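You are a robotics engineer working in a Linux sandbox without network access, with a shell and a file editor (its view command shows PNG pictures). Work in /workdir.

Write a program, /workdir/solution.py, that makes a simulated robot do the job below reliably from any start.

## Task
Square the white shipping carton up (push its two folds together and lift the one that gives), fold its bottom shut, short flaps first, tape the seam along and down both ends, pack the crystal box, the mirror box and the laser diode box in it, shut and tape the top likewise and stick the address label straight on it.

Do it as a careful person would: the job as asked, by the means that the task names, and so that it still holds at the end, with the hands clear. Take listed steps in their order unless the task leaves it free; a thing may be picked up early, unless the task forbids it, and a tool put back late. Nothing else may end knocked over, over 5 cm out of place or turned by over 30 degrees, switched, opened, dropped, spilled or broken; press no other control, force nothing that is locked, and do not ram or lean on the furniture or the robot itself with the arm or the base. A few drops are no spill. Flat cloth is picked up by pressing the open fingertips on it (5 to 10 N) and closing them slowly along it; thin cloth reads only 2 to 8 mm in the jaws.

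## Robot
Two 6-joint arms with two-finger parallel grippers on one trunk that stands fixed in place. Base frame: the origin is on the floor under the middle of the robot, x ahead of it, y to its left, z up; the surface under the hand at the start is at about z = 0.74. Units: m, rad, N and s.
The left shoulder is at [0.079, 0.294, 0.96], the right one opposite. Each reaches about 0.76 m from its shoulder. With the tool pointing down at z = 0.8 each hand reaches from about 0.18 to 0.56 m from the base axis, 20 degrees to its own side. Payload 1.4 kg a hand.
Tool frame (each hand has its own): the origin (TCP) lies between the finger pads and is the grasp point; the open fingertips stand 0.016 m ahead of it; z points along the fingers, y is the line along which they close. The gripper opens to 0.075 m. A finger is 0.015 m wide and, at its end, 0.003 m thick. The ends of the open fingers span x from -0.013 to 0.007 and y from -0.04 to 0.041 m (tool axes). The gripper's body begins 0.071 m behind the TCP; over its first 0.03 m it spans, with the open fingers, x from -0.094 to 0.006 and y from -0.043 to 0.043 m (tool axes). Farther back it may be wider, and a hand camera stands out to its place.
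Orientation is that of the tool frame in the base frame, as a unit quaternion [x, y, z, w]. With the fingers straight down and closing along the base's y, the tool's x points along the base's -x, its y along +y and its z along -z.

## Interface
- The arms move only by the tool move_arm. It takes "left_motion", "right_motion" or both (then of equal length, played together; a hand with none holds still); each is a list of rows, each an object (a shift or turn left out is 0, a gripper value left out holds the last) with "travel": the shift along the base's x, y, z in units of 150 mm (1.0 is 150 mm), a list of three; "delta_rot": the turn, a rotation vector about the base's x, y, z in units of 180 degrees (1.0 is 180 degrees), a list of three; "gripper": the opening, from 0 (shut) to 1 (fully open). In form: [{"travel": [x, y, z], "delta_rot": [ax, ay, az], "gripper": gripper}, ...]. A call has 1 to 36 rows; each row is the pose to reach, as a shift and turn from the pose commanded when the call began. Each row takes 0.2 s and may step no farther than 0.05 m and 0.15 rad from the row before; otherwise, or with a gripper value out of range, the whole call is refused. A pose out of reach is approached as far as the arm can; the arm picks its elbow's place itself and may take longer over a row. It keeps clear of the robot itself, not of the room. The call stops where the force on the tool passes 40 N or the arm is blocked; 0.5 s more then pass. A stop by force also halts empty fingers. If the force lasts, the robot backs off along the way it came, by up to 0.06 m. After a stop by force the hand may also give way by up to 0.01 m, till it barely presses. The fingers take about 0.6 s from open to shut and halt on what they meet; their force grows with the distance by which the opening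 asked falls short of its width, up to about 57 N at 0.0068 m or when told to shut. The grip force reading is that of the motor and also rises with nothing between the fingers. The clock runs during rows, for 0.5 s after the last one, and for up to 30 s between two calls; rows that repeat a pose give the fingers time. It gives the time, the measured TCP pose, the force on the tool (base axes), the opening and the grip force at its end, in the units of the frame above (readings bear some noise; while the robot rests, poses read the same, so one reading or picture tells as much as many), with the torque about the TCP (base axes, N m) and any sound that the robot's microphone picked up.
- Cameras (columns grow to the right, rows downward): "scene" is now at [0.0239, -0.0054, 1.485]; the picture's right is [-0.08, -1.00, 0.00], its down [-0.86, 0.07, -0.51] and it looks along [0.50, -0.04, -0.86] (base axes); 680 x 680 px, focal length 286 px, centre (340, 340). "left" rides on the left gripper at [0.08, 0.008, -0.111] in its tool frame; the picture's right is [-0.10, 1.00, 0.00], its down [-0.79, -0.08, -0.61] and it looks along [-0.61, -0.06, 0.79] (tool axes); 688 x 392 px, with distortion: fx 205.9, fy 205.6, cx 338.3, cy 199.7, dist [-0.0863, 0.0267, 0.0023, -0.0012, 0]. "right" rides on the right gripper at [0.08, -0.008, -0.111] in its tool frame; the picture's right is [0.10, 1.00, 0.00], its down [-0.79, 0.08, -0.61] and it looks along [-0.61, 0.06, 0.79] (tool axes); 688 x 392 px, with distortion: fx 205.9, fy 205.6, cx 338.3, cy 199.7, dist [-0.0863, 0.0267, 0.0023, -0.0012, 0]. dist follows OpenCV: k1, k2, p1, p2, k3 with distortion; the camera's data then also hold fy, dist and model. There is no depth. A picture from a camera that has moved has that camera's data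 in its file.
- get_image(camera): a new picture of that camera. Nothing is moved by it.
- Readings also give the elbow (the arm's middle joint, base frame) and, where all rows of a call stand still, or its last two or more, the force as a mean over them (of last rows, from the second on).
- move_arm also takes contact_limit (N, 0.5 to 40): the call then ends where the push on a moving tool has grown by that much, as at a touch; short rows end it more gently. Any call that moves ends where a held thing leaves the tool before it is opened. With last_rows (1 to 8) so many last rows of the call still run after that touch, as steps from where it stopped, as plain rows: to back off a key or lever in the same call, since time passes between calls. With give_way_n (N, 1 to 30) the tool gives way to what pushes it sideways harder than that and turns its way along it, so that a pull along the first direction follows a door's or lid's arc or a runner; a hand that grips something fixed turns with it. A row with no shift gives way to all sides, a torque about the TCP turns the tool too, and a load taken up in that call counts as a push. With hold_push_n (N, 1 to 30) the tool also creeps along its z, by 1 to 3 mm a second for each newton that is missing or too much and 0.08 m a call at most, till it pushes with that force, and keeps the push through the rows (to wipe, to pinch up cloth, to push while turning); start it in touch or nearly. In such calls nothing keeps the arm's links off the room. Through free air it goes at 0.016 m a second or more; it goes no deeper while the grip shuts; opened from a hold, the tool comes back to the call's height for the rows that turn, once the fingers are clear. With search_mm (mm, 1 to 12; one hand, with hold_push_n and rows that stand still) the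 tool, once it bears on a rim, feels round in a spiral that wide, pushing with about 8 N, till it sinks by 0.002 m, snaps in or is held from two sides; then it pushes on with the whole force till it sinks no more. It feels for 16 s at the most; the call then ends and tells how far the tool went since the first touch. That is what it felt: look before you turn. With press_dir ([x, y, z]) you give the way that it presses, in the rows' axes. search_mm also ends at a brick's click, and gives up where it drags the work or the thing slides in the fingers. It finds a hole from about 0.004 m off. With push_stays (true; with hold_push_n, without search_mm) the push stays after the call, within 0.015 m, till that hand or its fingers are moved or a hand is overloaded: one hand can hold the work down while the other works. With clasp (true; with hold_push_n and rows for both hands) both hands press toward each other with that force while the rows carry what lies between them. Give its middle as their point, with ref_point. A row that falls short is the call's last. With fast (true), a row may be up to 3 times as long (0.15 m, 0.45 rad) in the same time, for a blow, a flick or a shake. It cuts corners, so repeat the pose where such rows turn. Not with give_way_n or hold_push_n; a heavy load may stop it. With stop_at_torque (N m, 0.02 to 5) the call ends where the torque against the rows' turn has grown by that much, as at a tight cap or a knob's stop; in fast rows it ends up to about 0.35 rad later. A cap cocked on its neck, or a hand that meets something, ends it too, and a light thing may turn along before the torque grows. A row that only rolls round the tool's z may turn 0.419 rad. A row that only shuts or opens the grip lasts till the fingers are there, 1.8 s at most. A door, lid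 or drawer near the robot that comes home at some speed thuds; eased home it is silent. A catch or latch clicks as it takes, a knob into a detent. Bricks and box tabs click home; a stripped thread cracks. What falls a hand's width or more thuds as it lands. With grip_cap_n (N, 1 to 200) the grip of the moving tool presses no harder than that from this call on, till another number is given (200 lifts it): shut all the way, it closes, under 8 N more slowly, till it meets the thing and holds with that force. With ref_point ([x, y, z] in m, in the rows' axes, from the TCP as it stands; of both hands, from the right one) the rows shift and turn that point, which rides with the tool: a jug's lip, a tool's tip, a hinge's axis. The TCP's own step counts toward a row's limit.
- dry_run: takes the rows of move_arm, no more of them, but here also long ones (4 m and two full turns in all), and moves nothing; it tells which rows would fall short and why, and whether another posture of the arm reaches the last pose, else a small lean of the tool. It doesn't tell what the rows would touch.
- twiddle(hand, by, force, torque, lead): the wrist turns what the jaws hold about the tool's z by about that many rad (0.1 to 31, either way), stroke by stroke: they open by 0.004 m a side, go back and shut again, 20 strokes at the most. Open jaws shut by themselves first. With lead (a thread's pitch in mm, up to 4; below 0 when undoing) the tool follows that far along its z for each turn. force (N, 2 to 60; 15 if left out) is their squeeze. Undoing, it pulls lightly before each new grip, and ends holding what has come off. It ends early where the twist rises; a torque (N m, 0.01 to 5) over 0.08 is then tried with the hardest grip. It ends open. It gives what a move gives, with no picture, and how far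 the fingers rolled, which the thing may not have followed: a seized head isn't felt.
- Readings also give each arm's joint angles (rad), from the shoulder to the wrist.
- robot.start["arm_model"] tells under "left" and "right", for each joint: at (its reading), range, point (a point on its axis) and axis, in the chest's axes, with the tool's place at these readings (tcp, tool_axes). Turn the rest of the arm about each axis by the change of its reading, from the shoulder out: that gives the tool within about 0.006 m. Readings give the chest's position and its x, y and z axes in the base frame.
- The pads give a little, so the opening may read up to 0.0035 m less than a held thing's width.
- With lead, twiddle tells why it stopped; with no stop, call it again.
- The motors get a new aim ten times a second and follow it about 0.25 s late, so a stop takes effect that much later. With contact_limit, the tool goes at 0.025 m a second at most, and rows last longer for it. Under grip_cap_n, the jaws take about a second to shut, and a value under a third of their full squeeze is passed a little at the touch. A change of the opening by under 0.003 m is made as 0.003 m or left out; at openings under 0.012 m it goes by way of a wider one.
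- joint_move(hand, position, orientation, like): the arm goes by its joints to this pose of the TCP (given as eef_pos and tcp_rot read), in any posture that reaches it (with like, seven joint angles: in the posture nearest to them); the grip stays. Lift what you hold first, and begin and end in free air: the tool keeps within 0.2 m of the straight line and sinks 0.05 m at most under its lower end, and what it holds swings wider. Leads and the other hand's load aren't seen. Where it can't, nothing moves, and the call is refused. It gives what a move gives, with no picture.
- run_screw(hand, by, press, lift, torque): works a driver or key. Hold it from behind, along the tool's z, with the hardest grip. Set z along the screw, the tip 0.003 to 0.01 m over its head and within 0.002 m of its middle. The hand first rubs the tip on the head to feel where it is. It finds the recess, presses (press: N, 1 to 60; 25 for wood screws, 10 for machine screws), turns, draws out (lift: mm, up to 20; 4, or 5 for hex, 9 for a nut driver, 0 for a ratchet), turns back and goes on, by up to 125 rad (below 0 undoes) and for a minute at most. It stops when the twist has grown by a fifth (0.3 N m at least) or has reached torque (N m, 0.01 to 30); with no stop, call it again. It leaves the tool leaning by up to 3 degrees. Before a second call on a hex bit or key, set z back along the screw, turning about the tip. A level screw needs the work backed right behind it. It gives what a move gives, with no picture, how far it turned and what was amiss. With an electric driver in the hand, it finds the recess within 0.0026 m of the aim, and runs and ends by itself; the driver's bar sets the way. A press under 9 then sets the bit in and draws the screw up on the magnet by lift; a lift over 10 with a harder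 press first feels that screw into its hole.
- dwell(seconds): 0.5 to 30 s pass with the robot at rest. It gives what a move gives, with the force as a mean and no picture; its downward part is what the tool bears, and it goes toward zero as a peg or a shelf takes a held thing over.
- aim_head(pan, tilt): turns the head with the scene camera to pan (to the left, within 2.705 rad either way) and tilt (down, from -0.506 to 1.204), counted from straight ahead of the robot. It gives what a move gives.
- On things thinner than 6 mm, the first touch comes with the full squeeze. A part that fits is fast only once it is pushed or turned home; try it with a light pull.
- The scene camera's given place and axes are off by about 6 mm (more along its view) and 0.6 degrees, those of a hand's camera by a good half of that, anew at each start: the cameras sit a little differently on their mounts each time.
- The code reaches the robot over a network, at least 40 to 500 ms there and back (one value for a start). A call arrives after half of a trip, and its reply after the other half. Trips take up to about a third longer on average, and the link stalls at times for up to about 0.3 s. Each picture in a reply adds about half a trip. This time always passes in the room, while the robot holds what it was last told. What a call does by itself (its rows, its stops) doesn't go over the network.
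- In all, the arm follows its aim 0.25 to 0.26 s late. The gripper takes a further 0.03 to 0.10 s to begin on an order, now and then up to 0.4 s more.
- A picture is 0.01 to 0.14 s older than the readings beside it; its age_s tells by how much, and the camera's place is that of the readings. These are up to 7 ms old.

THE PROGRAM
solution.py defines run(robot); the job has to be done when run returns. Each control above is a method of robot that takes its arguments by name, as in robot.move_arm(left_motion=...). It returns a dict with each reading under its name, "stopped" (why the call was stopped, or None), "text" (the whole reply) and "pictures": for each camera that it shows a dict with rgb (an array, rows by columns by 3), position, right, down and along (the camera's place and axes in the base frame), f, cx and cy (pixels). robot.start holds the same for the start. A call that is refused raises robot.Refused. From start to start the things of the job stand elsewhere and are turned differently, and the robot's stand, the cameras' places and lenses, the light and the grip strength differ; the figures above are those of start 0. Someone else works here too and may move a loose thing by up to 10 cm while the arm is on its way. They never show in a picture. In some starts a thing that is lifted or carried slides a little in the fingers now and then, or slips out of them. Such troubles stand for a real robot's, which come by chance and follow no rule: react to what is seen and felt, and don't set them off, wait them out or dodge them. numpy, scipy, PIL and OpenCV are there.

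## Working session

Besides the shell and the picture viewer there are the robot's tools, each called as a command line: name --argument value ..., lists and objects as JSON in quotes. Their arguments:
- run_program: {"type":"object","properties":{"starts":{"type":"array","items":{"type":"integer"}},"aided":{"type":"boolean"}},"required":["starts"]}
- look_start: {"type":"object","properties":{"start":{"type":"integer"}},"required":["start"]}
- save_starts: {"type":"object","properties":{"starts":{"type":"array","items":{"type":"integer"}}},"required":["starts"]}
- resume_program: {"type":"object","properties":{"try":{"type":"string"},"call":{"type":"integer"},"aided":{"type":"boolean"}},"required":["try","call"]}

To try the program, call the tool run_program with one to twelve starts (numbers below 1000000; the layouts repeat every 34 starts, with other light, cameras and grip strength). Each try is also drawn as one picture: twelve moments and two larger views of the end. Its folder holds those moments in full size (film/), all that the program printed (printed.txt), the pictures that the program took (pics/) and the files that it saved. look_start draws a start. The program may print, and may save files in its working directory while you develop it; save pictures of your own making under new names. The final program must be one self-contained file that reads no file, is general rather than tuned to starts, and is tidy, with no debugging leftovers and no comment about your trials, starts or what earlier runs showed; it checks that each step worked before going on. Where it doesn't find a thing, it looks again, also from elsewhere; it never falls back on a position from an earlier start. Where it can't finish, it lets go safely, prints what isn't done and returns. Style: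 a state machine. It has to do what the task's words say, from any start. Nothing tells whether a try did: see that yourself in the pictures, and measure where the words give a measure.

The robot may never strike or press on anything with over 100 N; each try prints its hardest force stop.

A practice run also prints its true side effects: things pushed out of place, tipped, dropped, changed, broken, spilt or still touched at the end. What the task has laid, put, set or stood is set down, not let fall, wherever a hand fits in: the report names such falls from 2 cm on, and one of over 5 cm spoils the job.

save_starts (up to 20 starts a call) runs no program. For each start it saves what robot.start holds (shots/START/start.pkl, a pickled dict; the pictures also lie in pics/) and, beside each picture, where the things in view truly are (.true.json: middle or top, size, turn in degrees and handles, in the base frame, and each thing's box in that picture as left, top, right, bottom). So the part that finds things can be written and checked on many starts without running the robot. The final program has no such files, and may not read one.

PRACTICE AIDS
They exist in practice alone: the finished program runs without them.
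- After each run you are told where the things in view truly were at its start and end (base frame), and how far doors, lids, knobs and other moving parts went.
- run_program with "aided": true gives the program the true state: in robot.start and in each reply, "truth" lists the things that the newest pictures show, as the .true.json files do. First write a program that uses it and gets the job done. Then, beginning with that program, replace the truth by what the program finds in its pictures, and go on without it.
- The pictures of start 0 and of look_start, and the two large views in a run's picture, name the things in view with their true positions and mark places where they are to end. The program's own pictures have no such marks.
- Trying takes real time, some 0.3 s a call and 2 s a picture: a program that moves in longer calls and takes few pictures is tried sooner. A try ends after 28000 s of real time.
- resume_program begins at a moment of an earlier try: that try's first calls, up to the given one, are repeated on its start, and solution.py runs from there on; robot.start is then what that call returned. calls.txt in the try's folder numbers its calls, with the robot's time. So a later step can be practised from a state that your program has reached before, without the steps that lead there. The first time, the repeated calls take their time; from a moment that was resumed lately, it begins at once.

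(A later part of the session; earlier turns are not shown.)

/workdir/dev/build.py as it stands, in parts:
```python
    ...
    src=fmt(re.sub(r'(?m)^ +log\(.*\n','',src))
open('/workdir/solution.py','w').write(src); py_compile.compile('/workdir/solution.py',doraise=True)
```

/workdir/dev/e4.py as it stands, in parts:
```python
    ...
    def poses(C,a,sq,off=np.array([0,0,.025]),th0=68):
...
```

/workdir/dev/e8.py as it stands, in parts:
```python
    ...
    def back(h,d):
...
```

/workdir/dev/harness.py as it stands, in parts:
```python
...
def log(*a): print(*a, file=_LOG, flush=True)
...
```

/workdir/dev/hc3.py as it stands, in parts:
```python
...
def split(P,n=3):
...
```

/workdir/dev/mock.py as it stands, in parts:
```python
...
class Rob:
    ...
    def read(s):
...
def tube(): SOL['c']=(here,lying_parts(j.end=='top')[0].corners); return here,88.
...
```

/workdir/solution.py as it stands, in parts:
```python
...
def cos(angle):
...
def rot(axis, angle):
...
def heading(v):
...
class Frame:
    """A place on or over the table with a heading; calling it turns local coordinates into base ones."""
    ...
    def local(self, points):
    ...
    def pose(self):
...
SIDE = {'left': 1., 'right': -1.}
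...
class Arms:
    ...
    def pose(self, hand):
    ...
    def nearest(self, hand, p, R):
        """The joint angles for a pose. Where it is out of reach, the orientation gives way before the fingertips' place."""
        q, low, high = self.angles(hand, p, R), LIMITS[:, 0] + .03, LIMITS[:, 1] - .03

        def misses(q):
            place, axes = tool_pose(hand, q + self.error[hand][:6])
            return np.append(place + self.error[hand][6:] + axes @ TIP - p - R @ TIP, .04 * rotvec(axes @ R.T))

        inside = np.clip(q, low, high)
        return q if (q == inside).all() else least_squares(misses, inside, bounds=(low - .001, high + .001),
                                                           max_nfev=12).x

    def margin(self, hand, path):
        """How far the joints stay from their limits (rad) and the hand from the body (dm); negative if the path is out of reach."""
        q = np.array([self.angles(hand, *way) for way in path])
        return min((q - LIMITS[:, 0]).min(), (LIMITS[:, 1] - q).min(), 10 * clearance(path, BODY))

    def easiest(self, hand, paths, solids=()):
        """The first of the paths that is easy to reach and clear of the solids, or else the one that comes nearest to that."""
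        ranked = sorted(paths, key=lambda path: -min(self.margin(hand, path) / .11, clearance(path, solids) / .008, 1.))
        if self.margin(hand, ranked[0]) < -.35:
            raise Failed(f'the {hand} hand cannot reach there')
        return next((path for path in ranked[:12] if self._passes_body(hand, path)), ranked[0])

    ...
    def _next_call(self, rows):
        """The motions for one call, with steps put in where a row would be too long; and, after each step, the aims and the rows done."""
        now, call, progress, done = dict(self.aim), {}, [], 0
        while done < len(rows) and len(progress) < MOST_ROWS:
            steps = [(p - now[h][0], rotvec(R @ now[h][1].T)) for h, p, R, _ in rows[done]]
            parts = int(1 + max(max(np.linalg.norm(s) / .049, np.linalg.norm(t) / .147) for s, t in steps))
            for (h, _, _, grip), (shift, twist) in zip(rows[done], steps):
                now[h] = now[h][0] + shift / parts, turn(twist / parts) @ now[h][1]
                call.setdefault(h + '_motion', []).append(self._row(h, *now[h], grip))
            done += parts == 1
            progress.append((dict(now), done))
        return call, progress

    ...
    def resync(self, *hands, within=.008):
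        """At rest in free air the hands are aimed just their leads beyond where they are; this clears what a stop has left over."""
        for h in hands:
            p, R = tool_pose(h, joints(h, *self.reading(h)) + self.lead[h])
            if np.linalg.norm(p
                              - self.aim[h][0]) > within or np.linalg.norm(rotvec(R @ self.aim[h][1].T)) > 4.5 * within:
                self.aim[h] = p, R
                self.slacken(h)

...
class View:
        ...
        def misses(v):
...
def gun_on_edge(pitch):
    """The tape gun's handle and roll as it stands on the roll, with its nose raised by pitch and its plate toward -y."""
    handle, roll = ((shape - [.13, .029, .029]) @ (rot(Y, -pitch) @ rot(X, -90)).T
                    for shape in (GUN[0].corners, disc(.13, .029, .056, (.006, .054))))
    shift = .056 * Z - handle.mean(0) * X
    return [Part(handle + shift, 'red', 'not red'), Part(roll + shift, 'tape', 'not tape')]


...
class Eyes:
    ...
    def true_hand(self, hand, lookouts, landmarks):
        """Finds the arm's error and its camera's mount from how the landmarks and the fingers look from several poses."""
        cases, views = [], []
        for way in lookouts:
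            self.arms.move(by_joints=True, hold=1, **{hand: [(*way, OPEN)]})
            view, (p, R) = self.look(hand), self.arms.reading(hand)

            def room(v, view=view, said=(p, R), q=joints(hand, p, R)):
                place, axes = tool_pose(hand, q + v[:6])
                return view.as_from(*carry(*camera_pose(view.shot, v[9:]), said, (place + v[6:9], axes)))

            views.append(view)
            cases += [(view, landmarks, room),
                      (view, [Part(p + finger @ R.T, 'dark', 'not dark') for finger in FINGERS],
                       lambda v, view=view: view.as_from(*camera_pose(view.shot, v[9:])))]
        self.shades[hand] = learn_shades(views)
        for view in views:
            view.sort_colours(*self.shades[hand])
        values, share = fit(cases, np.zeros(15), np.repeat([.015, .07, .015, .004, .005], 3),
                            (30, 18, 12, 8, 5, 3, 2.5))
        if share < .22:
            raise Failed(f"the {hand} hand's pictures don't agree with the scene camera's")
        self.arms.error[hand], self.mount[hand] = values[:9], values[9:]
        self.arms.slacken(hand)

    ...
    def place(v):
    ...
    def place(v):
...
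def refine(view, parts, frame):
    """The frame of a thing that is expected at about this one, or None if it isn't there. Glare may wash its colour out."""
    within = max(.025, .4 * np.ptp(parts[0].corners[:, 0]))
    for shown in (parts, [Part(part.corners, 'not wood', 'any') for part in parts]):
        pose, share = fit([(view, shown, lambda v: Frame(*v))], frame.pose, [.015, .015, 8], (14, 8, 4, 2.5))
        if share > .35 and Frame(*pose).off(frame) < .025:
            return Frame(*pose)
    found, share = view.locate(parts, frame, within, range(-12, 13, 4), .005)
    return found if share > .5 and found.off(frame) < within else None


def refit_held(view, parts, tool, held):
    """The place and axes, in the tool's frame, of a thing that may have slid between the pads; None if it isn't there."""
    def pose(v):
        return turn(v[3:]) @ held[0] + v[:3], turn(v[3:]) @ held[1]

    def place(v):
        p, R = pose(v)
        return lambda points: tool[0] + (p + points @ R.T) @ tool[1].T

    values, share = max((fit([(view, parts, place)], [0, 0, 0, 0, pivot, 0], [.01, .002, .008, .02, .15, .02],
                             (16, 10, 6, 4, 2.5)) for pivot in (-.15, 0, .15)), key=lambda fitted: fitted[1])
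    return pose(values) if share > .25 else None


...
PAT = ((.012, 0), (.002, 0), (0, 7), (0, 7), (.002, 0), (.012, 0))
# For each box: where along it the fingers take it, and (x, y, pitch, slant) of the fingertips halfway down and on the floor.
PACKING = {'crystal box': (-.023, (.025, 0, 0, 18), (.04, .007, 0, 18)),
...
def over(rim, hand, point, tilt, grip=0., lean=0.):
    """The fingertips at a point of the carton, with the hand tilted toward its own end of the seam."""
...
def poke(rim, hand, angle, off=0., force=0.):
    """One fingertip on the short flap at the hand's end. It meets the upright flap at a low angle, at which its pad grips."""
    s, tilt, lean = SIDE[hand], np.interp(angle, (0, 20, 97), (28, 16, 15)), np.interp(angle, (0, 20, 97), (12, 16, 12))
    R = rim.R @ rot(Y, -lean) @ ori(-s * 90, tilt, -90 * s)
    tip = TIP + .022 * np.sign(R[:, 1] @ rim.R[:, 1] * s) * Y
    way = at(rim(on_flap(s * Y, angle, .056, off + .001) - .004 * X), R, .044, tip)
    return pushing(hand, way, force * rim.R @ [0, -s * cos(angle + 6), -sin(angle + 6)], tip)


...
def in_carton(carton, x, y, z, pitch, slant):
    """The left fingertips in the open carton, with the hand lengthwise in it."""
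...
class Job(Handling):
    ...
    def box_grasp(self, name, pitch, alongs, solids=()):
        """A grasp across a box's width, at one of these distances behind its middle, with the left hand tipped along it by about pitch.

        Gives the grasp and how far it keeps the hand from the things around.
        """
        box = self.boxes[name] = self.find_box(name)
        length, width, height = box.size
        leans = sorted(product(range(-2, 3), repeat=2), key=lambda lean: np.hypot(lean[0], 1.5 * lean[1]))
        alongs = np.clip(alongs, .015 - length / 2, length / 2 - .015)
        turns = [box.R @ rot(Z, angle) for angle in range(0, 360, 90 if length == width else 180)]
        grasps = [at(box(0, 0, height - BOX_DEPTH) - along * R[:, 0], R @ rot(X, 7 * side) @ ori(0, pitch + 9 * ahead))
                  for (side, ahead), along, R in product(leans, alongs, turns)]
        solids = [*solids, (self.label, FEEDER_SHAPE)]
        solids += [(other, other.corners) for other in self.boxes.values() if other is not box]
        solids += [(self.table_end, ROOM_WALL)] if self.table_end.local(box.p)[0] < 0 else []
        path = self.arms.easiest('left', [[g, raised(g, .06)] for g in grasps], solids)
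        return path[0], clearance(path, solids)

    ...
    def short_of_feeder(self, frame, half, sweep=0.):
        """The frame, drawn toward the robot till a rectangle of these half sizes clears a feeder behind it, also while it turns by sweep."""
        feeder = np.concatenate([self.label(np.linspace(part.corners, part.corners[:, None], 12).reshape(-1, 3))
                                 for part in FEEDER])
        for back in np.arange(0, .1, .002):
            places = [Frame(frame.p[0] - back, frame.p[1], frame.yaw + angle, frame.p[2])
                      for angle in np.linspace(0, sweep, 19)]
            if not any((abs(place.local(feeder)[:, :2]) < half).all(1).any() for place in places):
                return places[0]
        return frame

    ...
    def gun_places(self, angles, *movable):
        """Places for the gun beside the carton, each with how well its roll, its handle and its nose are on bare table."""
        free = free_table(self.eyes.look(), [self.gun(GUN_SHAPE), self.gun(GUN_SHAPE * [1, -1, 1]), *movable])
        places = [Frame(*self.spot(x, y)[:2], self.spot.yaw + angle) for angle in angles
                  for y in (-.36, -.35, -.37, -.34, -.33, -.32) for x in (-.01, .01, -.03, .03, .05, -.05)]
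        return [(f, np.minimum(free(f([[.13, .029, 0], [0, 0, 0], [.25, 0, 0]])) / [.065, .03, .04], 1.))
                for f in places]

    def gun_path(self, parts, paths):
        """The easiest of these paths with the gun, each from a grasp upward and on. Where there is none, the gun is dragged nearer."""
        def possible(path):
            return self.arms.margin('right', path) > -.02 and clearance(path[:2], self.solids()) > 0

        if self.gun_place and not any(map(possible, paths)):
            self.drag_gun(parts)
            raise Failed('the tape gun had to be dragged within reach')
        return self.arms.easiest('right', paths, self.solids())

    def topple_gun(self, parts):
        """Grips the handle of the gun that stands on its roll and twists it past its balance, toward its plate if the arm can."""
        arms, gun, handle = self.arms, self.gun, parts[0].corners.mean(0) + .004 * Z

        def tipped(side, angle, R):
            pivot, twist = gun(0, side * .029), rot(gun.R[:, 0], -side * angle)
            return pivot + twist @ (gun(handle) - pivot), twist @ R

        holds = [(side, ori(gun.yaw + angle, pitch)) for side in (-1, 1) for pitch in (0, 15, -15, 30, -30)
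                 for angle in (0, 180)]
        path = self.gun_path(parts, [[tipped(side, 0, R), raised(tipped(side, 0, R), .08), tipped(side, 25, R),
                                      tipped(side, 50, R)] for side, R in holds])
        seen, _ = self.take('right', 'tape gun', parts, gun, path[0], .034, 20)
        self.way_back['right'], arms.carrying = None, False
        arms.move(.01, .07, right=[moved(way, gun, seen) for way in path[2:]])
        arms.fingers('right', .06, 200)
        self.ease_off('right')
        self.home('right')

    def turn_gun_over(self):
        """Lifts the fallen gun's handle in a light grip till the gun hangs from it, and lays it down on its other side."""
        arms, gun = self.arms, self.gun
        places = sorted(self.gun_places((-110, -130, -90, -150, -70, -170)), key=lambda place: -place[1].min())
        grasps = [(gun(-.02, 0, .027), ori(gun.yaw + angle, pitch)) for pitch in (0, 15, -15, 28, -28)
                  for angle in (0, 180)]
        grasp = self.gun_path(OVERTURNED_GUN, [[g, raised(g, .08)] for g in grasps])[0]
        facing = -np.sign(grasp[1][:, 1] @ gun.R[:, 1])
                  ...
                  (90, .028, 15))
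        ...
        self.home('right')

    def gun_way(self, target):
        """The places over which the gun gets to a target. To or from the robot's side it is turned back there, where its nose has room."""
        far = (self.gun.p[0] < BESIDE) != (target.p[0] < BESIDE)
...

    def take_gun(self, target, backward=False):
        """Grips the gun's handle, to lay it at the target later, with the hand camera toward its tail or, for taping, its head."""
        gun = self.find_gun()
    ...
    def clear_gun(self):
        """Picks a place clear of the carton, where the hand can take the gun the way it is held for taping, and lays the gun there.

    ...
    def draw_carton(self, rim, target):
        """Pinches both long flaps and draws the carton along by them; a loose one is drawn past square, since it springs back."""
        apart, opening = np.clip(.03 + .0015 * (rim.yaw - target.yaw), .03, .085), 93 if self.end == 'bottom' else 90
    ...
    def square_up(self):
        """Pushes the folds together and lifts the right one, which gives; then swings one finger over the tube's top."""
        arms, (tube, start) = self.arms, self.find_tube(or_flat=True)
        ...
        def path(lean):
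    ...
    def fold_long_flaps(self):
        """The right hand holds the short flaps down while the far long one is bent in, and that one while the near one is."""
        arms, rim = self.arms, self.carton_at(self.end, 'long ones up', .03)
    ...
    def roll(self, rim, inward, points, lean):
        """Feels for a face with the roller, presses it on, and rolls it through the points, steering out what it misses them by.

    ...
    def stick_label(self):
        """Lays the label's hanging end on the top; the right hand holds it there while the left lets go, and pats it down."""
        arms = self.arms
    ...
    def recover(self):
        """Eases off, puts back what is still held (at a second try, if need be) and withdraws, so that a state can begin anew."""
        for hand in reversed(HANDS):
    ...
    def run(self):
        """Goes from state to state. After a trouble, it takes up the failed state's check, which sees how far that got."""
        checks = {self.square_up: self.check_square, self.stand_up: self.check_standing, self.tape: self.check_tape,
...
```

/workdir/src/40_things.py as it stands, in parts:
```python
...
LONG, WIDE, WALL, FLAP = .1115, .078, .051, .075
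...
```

```bash
cd /workdir; cat > /tmp/e.py <<'E'
import sys; sys.path.insert(0,'dev'); from ed import *
for a,b in [
("The joint angles for a pose. Where it is out of reach, the orientation gives way before the fingertips' place.","The joint angles for a pose; out of reach, the orientation gives way before the fingertips' place."),
("How far the joints stay from their limits (rad) and the hand from the body (dm); negative if the path is out of reach.","How far the joints stay from their limits (rad) and the hand from the body (dm); negative if they don't."),
("The first of the paths that is easy to reach and clear of the solids, or else the one that comes nearest to that.","The first of the paths that is easy to reach and clear of the solids, or else the one nearest to that."),
("The motions for one call, with steps put in where a row would be too long; and, after each step, the aims and the rows done.","The motions for one call, with too long rows split into steps; and the aims and rows done at each step."),
("At rest in free air the hands are aimed just their leads beyond where they are; this clears what a stop has left over.","Clears what a stop has left over: in free air the hands are aimed just their leads beyond where they are."),
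("The tape gun's handle and roll as it stands on the roll, with its nose raised by pitch and its plate toward -y.","The tape gun's handle and roll as it stands on the roll, its nose raised by pitch and its plate toward -y."),
("Finds the arm's error and its camera's mount from how the landmarks and the fingers look from several poses.","Finds the arm's error and its camera's mount from how landmarks and fingers look from several poses."),
("The frame of a thing that is expected at about this one, or None if it isn't there. Glare may wash its colour out.","The frame of a thing expected at about this one, or None if it isn't there. Glare may wash its colour out."),
("The place and axes, in the tool's frame, of a thing that may have slid between the pads; None if it isn't there.","The place and axes, in the tool's frame, of a thing that may have slid between the pads; None if it is gone."),
("# For each box: where along it the fingers take it, and (x, y, pitch, slant) of the fingertips halfway down and on the floor.","# For each box: where along it the fingers take it; (x, y, pitch, slant) of the fingertips halfway in and on the floor."),
("One fingertip on the short flap at the hand's end. It meets the upright flap at a low angle, at which its pad grips.","One fingertip on the short flap at the hand's end; it meets the upright flap at an angle at which it grips."),
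("A grasp across a box's width, at one of these distances behind its middle, with the left hand tipped along it by about pitch.","A grasp across a box, at one of these distances behind its middle, tipped along it by about pitch."),
("The frame, drawn toward the robot till a rectangle of these half sizes clears a feeder behind it, also while it turns by sweep.","The frame, drawn toward the robot till a rectangle of these half sizes clears the feeder as it turns."),
("Places for the gun beside the carton, each with how well its roll, its handle and its nose are on bare table.","Places for the gun beside the carton, each with how well its roll, handle and nose are on bare table."),
("The easiest of these paths with the gun, each from a grasp upward and on. Where there is none, the gun is dragged nearer.","The easiest of these paths with the gun, each from a grasp on. Where none will do, drags the gun nearer."),
("Grips the handle of the gun that stands on its roll and twists it past its balance, toward its plate if the arm can.","Twists the gun that stands on its roll past its balance, toward its plate if the arm can."),
("Lifts the fallen gun's handle in a light grip till the gun hangs from it, and lays it down on its other side.","Lifts the fallen gun's handle in a light grip till the gun hangs from it, and lays it on its other side."),
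("The places over which the gun gets to a target. To or from the robot's side it is turned back there, where its nose has room.","The places over which the gun gets to a target. Beside the robot it is turned where its nose has room."),
("Grips the gun's handle, to lay it at the target later, with the hand camera toward its tail or, for taping, its head.","Grips the gun's handle so that it can be laid at the target; backward, the camera is toward its head."),
("Picks a place clear of the carton, where the hand can take the gun the way it is held for taping, and lays the gun there.","Lays the gun at a place clear of the carton, where the hand can take it the way it is held for taping."),
("Pinches both long flaps and draws the carton along by them; a loose one is drawn past square, since it springs back.","Draws the carton along by both long flaps; a loose one is drawn past square, since it springs back."),
("Pushes the folds together and lifts the right one, which gives; then swings one finger over the tube's top.","Pushes the folds together and lifts the right one, which gives; then swings one finger over the top."),
("The right hand holds the short flaps down while the far long one is bent in, and that one while the near one is.","The right hand holds the short flaps down while the far long one is bent in, then that one for the near."),
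("Feels for a face with the roller, presses it on, and rolls it through the points, steering out what it misses them by.","Feels for a face with the roller, presses it on, and rolls it through the points, steering out its misses."),
("Lays the label's hanging end on the top; the right hand holds it there while the left lets go, and pats it down.","Lays the label's hanging end on the top; the right hand holds it while the left lets go, and pats it down."),
("Eases off, puts back what is still held (at a second try, if need be) and withdraws, so that a state can begin anew.","Eases off, puts back what is still held (twice, if need be) and withdraws, so that a state can begin anew."),
("Goes from state to state. After a trouble, it takes up the failed state's check, which sees how far that got.","Goes from state to state. After a trouble comes the failed state's check, which sees how far that got."),
]: sub(a,b)
E
python3 /tmp/e.py; python3 dev/build.py final; awk 'length>120{print NR": "$0}' solution.py; sed -n 1395,1500p solution.py; tail -42 solution.py
```

```text
    def draw_carton(self, rim, target):
        """Draws the carton along by both long flaps; a loose one is drawn past square, since it springs back."""
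        apart, opening = np.clip(.03 + .0015 * (rim.yaw - target.yaw), .03, .085), 93 if self.end == 'bottom' else 90

        def pinches(frame, opening, x, z, pitch, grip):
            return {h: [(frame(x - s * WIDE * sin(opening), s * (WIDE * cos(opening) + apart), z),
                         frame.R @ ori(0, pitch, 90 * s) @ rot(Y, -25), grip)] for h, s in SIDE.items()}

        arms = self.arms
        arms.move(by_joints=True, **pinches(rim, self.opening, -.008, .12, 18, .06))
        arms.move(.015, **pinches(rim, self.opening, -.005, .06, 11, .06))
        arms.move(hold=1, **pinches(rim, self.opening, -.005, .06, 11, .02))
        arms.move(hold=4, squeeze=20, **pinches(rim, self.opening, -.005, .06, 11, 0.))
        arms.move(.006, .04, hold=2, **pinches(target, opening, -.002, .06, 11, 0.))
        arms.move(hold=3, squeeze=200, **pinches(target, opening, -.002, .06, 11, .05))
        arms.move(.02, **pinches(target, opening, -.008, .12, 18, .05))

    def shove_carton(self, rim, target):
        """Slides the shut carton along between both hands."""
        def clasps(frame, *steps):
            return {h: [clasp(frame.raised(z), h, *step) for z, *step in steps] for h in HANDS}

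        self.arms.move(by_joints=True, **clasps(rim, (.03, 20, .03, 0)))
        self.arms.move(.015, **clasps(rim, (-.03, 0, .018, 0), (-.03, 0, .005, 0)))
        for frame in (rim, target):
            self.arms.move(.006, .04, hold=1, **clasps(frame, (-.03, 0, 0, 7)))
        self.arms.move(.012, **clasps(target, (-.03, 0, .018, 0), (.03, 20, .03, 0)))

    def square_up(self):
        """Pushes the folds together and lifts the right one, which gives; then swings one finger over the top."""
        arms, (tube, start) = self.arms, self.find_tube(or_flat=True)

        def stop(z, force=0., tilt=34):
            way = at(tube(-.015, LONG - .004, z), tube.R @ rot(X, -tilt) @ ori(0, 30), 0.)
            return pushing('left', way, tube.R @ [0, -force, -1])

        def lift(opening, inward, above, x=-.035, tilt=0, swing=-90):
            R = tube.R @ rot(Z, swing) @ rot(X, tilt) @ ori(0, np.interp(opening, (20, 60), (12, 0)))
            return at(on_fold(tube, opening, x, inward, above), R, OPEN, [.007, -OPEN / 2, .016])

        tube = Frame(*tube(0, .012)[:2], tube.yaw)
        arms.move(by_joints=True, left=[stop(.1)], right=[lift(start, -.03, .12)])
        arms.move(.018, left=[stop(.015)], right=[lift(start, -.027, .015)])
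        arms.move(.006, hold=1, left=[stop(-.004)], right=[lift(start, -.027, -.003 - start * .0003)])
        if arms.miss('right') > .018:
            raise Failed('something is in the way beside the fold')
        floor = arms.pose('left')[0][2] - stop(0)[0][2] + .001
        for most, rise, tilt in ((17, 12, 34), (17, 12, 46), (19, 20, 50)):
            arms.move(.006, left=[stop(floor, 0, tilt)], right=[lift(start, .018, -.002 - start * .0003)])
            for force, opening in () if start else ((6, rise), (most, rise), (7, rise + 6)):
                arms.move(.01, hold=1, left=[stop(floor, .85 * force, tilt)],
                          right=[pushing('right', lift(opening, 0, -.003), force * tube.R[:, 1])])
            arms.move(.008, left=[stop(floor, 2)],
                      right=[lift(max(start, 35), .018, -.009), lift(max(start, 50), .015, -.012)])
            if (arms.goal['right'][0] - arms.pose('right')[0]) @ tube.R[:, 1] < .035:
                break
        else:
            arms.move(.01, left=[stop(floor)], right=[lift(start, .01, 0), lift(start, -.02, 0)])
            raise Failed('the fold did not give')
        arms.move(.008, left=[stop(floor, 1)], right=[lift(a, .015, -.002 - a * .0002) for a in (70, 85)])
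        arms.move(.015, .1, right=[lift(85, .015, -.016, -.015, 27)]
                  + [lift(87, .015, -.016, -.015, 27, a) for a in (-60, -30, 0)])
        self.press_top(tube, 88, .07)
        arms.shift(.02, left=[[0, .015, .035], [-.02, .1, .15]])
        self.overfold(tube, .07)
        return self.check_square

    def press_top(self, tube, opening, inward):
        self.arms.move(.005, hold=1,
                       right=[pushing('right', on_top(tube, opening, inward), tube.R @ [0, 2, -8], LEFT_TIP)])

    def overfold(self, tube, inward):
        """Drags the tube's top past square, since it springs back."""
        arms = self.arms
        arms.move(.008, hold=5, right=[pushing('right', on_top(tube, a, inward), tube.R @ [0, 3, -8], LEFT_TIP)
                                       for a in (100, 110, 120, 130, 136)])
        arms.rest(8)
        arms.move(.01, right=[raised(on_top(tube, a, inward), z)
                              for a, z in ((130, .004), (120, .008), (110, .012), (102, .03))])
        arms.shift(right=[tube.R @ [-.03, -.1, .04]])
        self.home()

    def check_square(self):
        if is_flat(self.eyes.look(), self.spot):
            return self.slide_flat
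        tube, opening = self.find_tube()
        if not 55 < opening < 88:
            return self.square_up if opening < 70 else self.stand_up
        self.arms.move(by_joints=True, right=[raised(on_top(tube, opening, .05), .06, OPEN)])
        self.arms.move(.015, right=[raised(on_top(tube, opening, .05), .005)])
        self.press_top(tube, opening, .05)
        self.overfold(tube, .05)
        return self.check_square

    def stand_up(self):
        """Pinches the upper long flap on the near side and draws the lying carton up onto its far end."""
        arms, (tube, opening) = self.arms, self.find_tube()
        rim, place = RIM[self.end], self.stand('bottom' if self.end == 'bottom' else 'packing')
        hinge, pivot = tube(-WALL, -.15 * cos(opening), 2 * WIDE - .002), Frame(*tube(tube.local(place.p) * X)[:2],
                                                                                tube.yaw)
        approach = ([-.11, -.06, .11], [-.105, 0, .03], [-.06, 0, .005], [-.045, 0, .026])
        lifts = [(pivot, -.06, max(.055, .2 - rim), 40), (pivot, -.02, .115, 15), (pivot, .045, .088, 14),
                 (place, .066, .06, 12), (place, .066, .12, 22)]

        def path(lean):

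    def check_label(self):
        """The label shows where it covers the tape, and its edge there tells whether it is straight."""
        place, view = self.label_place(self.find_carton('shut')), self.eyes.look()
        if view.share('brown', place(spread((-.028, -.012), .035, 0))) > .4:
            return self.stick_label
        edge = [Part(block(*LABEL_HALF[::-1], (0,)), 'white', 'brown', block((-.02, .1), .1, (0,)))]
        askew = fit([(view, edge, lambda v: Frame(*v, place.p[2]))], place.pose, [.015, .015, 8])[0][2] - place.yaw
        print('The job is done.' if abs(askew) <= 7 else f'Not done: the label is askew by {abs(askew):.0f} degrees.')
        return None
    # ------------------------------------------------------------ the machine

    def recover(self):
        """Eases off, puts back what is still held (twice, if need be) and withdraws, so that a state can begin anew."""
        for hand in reversed(HANDS):
            for step in (self.ease_off, self.put_back, self.put_back, self.home):
                try:
                    step(hand)
                except (Failed, self.robot.Refused) as trouble:
                    print(f'{step.__name__}: {trouble}')

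    def run(self):
        """Goes from state to state. After a trouble comes the failed state's check, which sees how far that got."""
        checks = {self.square_up: self.check_square, self.stand_up: self.check_standing, self.tape: self.check_tape,
                  self.tip_over: self.check_tipped, self.pack: self.check_packing, self.stick_label: self.check_label}
        state, entries, failures = self.survey, {}, {}
        while state:
            key = state.__name__, self.end, self.strips, len(self.boxes)
            entries[key] = entries.get(key, 0) + 1
            if entries[key] > MOST_ENTRIES or failures.get(key, 0) > MOST_FAILURES:
                return print(f'Not done: {key[0]} ({self.end}) and all that follows it.')
            try:
                state = state()
            except (Failed, self.robot.Refused, ValueError, cv2.error) as trouble:
                print(f'{key[0]}: {trouble}')
                failures[key] = failures.get(key, 0) + 1
                self.recover()
                state = checks.get(state, state)


def run(robot):
    Job(robot).run()
```

```bash
cd /workdir; python3 - <<'E'
import ast
s=open('solution.py').read(); L=s.split('\n')
for n in ast.walk(ast.parse(s)):
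    if isinstance(n,ast.Assign) and isinstance(n.targets[0],ast.Tuple) and isinstance(n.value,ast.Tuple) and n.end_lineno>n.lineno: print('\n'.join(L[n.lineno-1:n.end_lineno]))
for i,l in enumerate(L):
    if '# -----' in l: print(i,repr(L[i-2][:20]),repr(L[i-1][:20]),l[:4],l[-20:])
E
```

```text
    R, s, (slant, spin, corner) = middle.R @ rot(Y, roll), SIDE[hand], {'left': (50, 0, -.008),
                                                                        'right': (67, 180, .007)}[hand]
        hinge, pivot = tube(-WALL, -.15 * cos(opening), 2 * WIDE - .002), Frame(*tube(tube.local(place.p) * X)[:2],
                                                                                tube.yaw)
        over_it, way_in = in_carton(self.carton, 0, .02, .25, 27, 15), in_carton(self.carton, *halfway[:2], .1,
                                                                                 *halfway[2:])
            self.gun_home, self.gun_place = Frame(*handle[:2], heading(self.gun(.25, 0) - handle)), Frame(.275, -.465,
                                                                                                          -130)
77 '' '' # -- - the arms' geometry
348 '                self' '' # -- ------------- seeing
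563 '    return values, s' '' # -- --------- the things
862 '' '' # -- ----------- handling
967 '' '' # -- ------------ the job
1084 '        self.boxes, ' ''      ------ getting ready
1354 '        return self.' ''      etting the carton up
1598 '        return self.' ''      ------------- taping
1760 '        return self.' ''      ------------ packing
1809 '        return self.' ''      ---------- finishing
1886 "        print('The j" '        return None'      -------- the machine
```

```bash
cd /workdir; cat > /tmp/e.py <<'E'
import sys; sys.path.insert(0,'dev'); from ed import *
sub("""    R, s, (slant, spin, corner) = middle.R @ rot(Y, roll), SIDE[hand], {'left': (50, 0, -.008), 'right': (67, 180, .007)}[hand]
""","""    R, s = middle.R @ rot(Y, roll), SIDE[hand]
    slant, spin, corner = {'left': (50, 0, -.008), 'right': (67, 180, .007)}[hand]
""")
sub("""        hinge, pivot = tube(-WALL, -.15 * cos(opening), 2 * WIDE - .002), Frame(*tube(tube.local(place.p) * X)[:2], tube.yaw)
""","""        hinge = tube(-WALL, -.15 * cos(opening), 2 * WIDE - .002)
        pivot = Frame(*tube(tube.local(place.p) * X)[:2], tube.yaw)
""")
sub("""        over_it, way_in = in_carton(self.carton, 0, .02, .25, 27, 15), in_carton(self.carton, *halfway[:2], .1, *halfway[2:])
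""","""        over_it = in_carton(self.carton, 0, .02, .25, 27, 15)
        way_in = in_carton(self.carton, *halfway[:2], .1, *halfway[2:])
""")
sub("""            self.gun_home, self.gun_place = Frame(*handle[:2], heading(self.gun(.25, 0) - handle)), Frame(.275, -.465, -130)
""","""            self.gun_home = Frame(*handle[:2], heading(self.gun(.25, 0) - handle))
            self.gun_place = Frame(.275, -.465, -130)
""")
import glob
for f,pre in (('src/30_view.py','\n\n'),('src/40_things.py','\n\n'),('src/69_machine.py','\n')):
    s=open(f).read(); open(f,'w').write(pre+s.lstrip('\n'))
E
python3 /tmp/e.py; python3 dev/build.py final; python3 dev/unused.py; awk 'length>120{print NR": "$0}' solution.py; python3 - <<'E'
import re
s=open('/workdir/solution.py').read()
print(len(re.findall(r'\n{4,}',s)), [m.group(0)[-40:] for m in re.finditer(r'[^\n]\n\n?(def|class) \w+',s)], re.findall(r'open\(|truth|pickle|log\(',s.replace('np.log(','')))
E
grep -n "#" solution.py | grep -v -- "-----"; cp solution.py dev/final_1.py
```

```text
unused run
undefined set()
0 ['g\n\ndef ramp'] []
986:# The heights and forces of one pat on the label.
988:# For each box: where along it the fingers take it; (x, y, pitch, slant) of the fingertips halfway in and on the floor.
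```

```bash
cd /workdir; python3 - <<'E'
s=open('src/30_view.py').read().replace("seeing\n\ndef ramp","seeing\n\n\ndef ramp"); open('src/30_view.py','w').write(s)
E
python3 dev/build.py final; cp solution.py dev/final_1.py; for d in runs/162*; do rm -rf $d/pics $d/film; done
```

```text
(no output)
```

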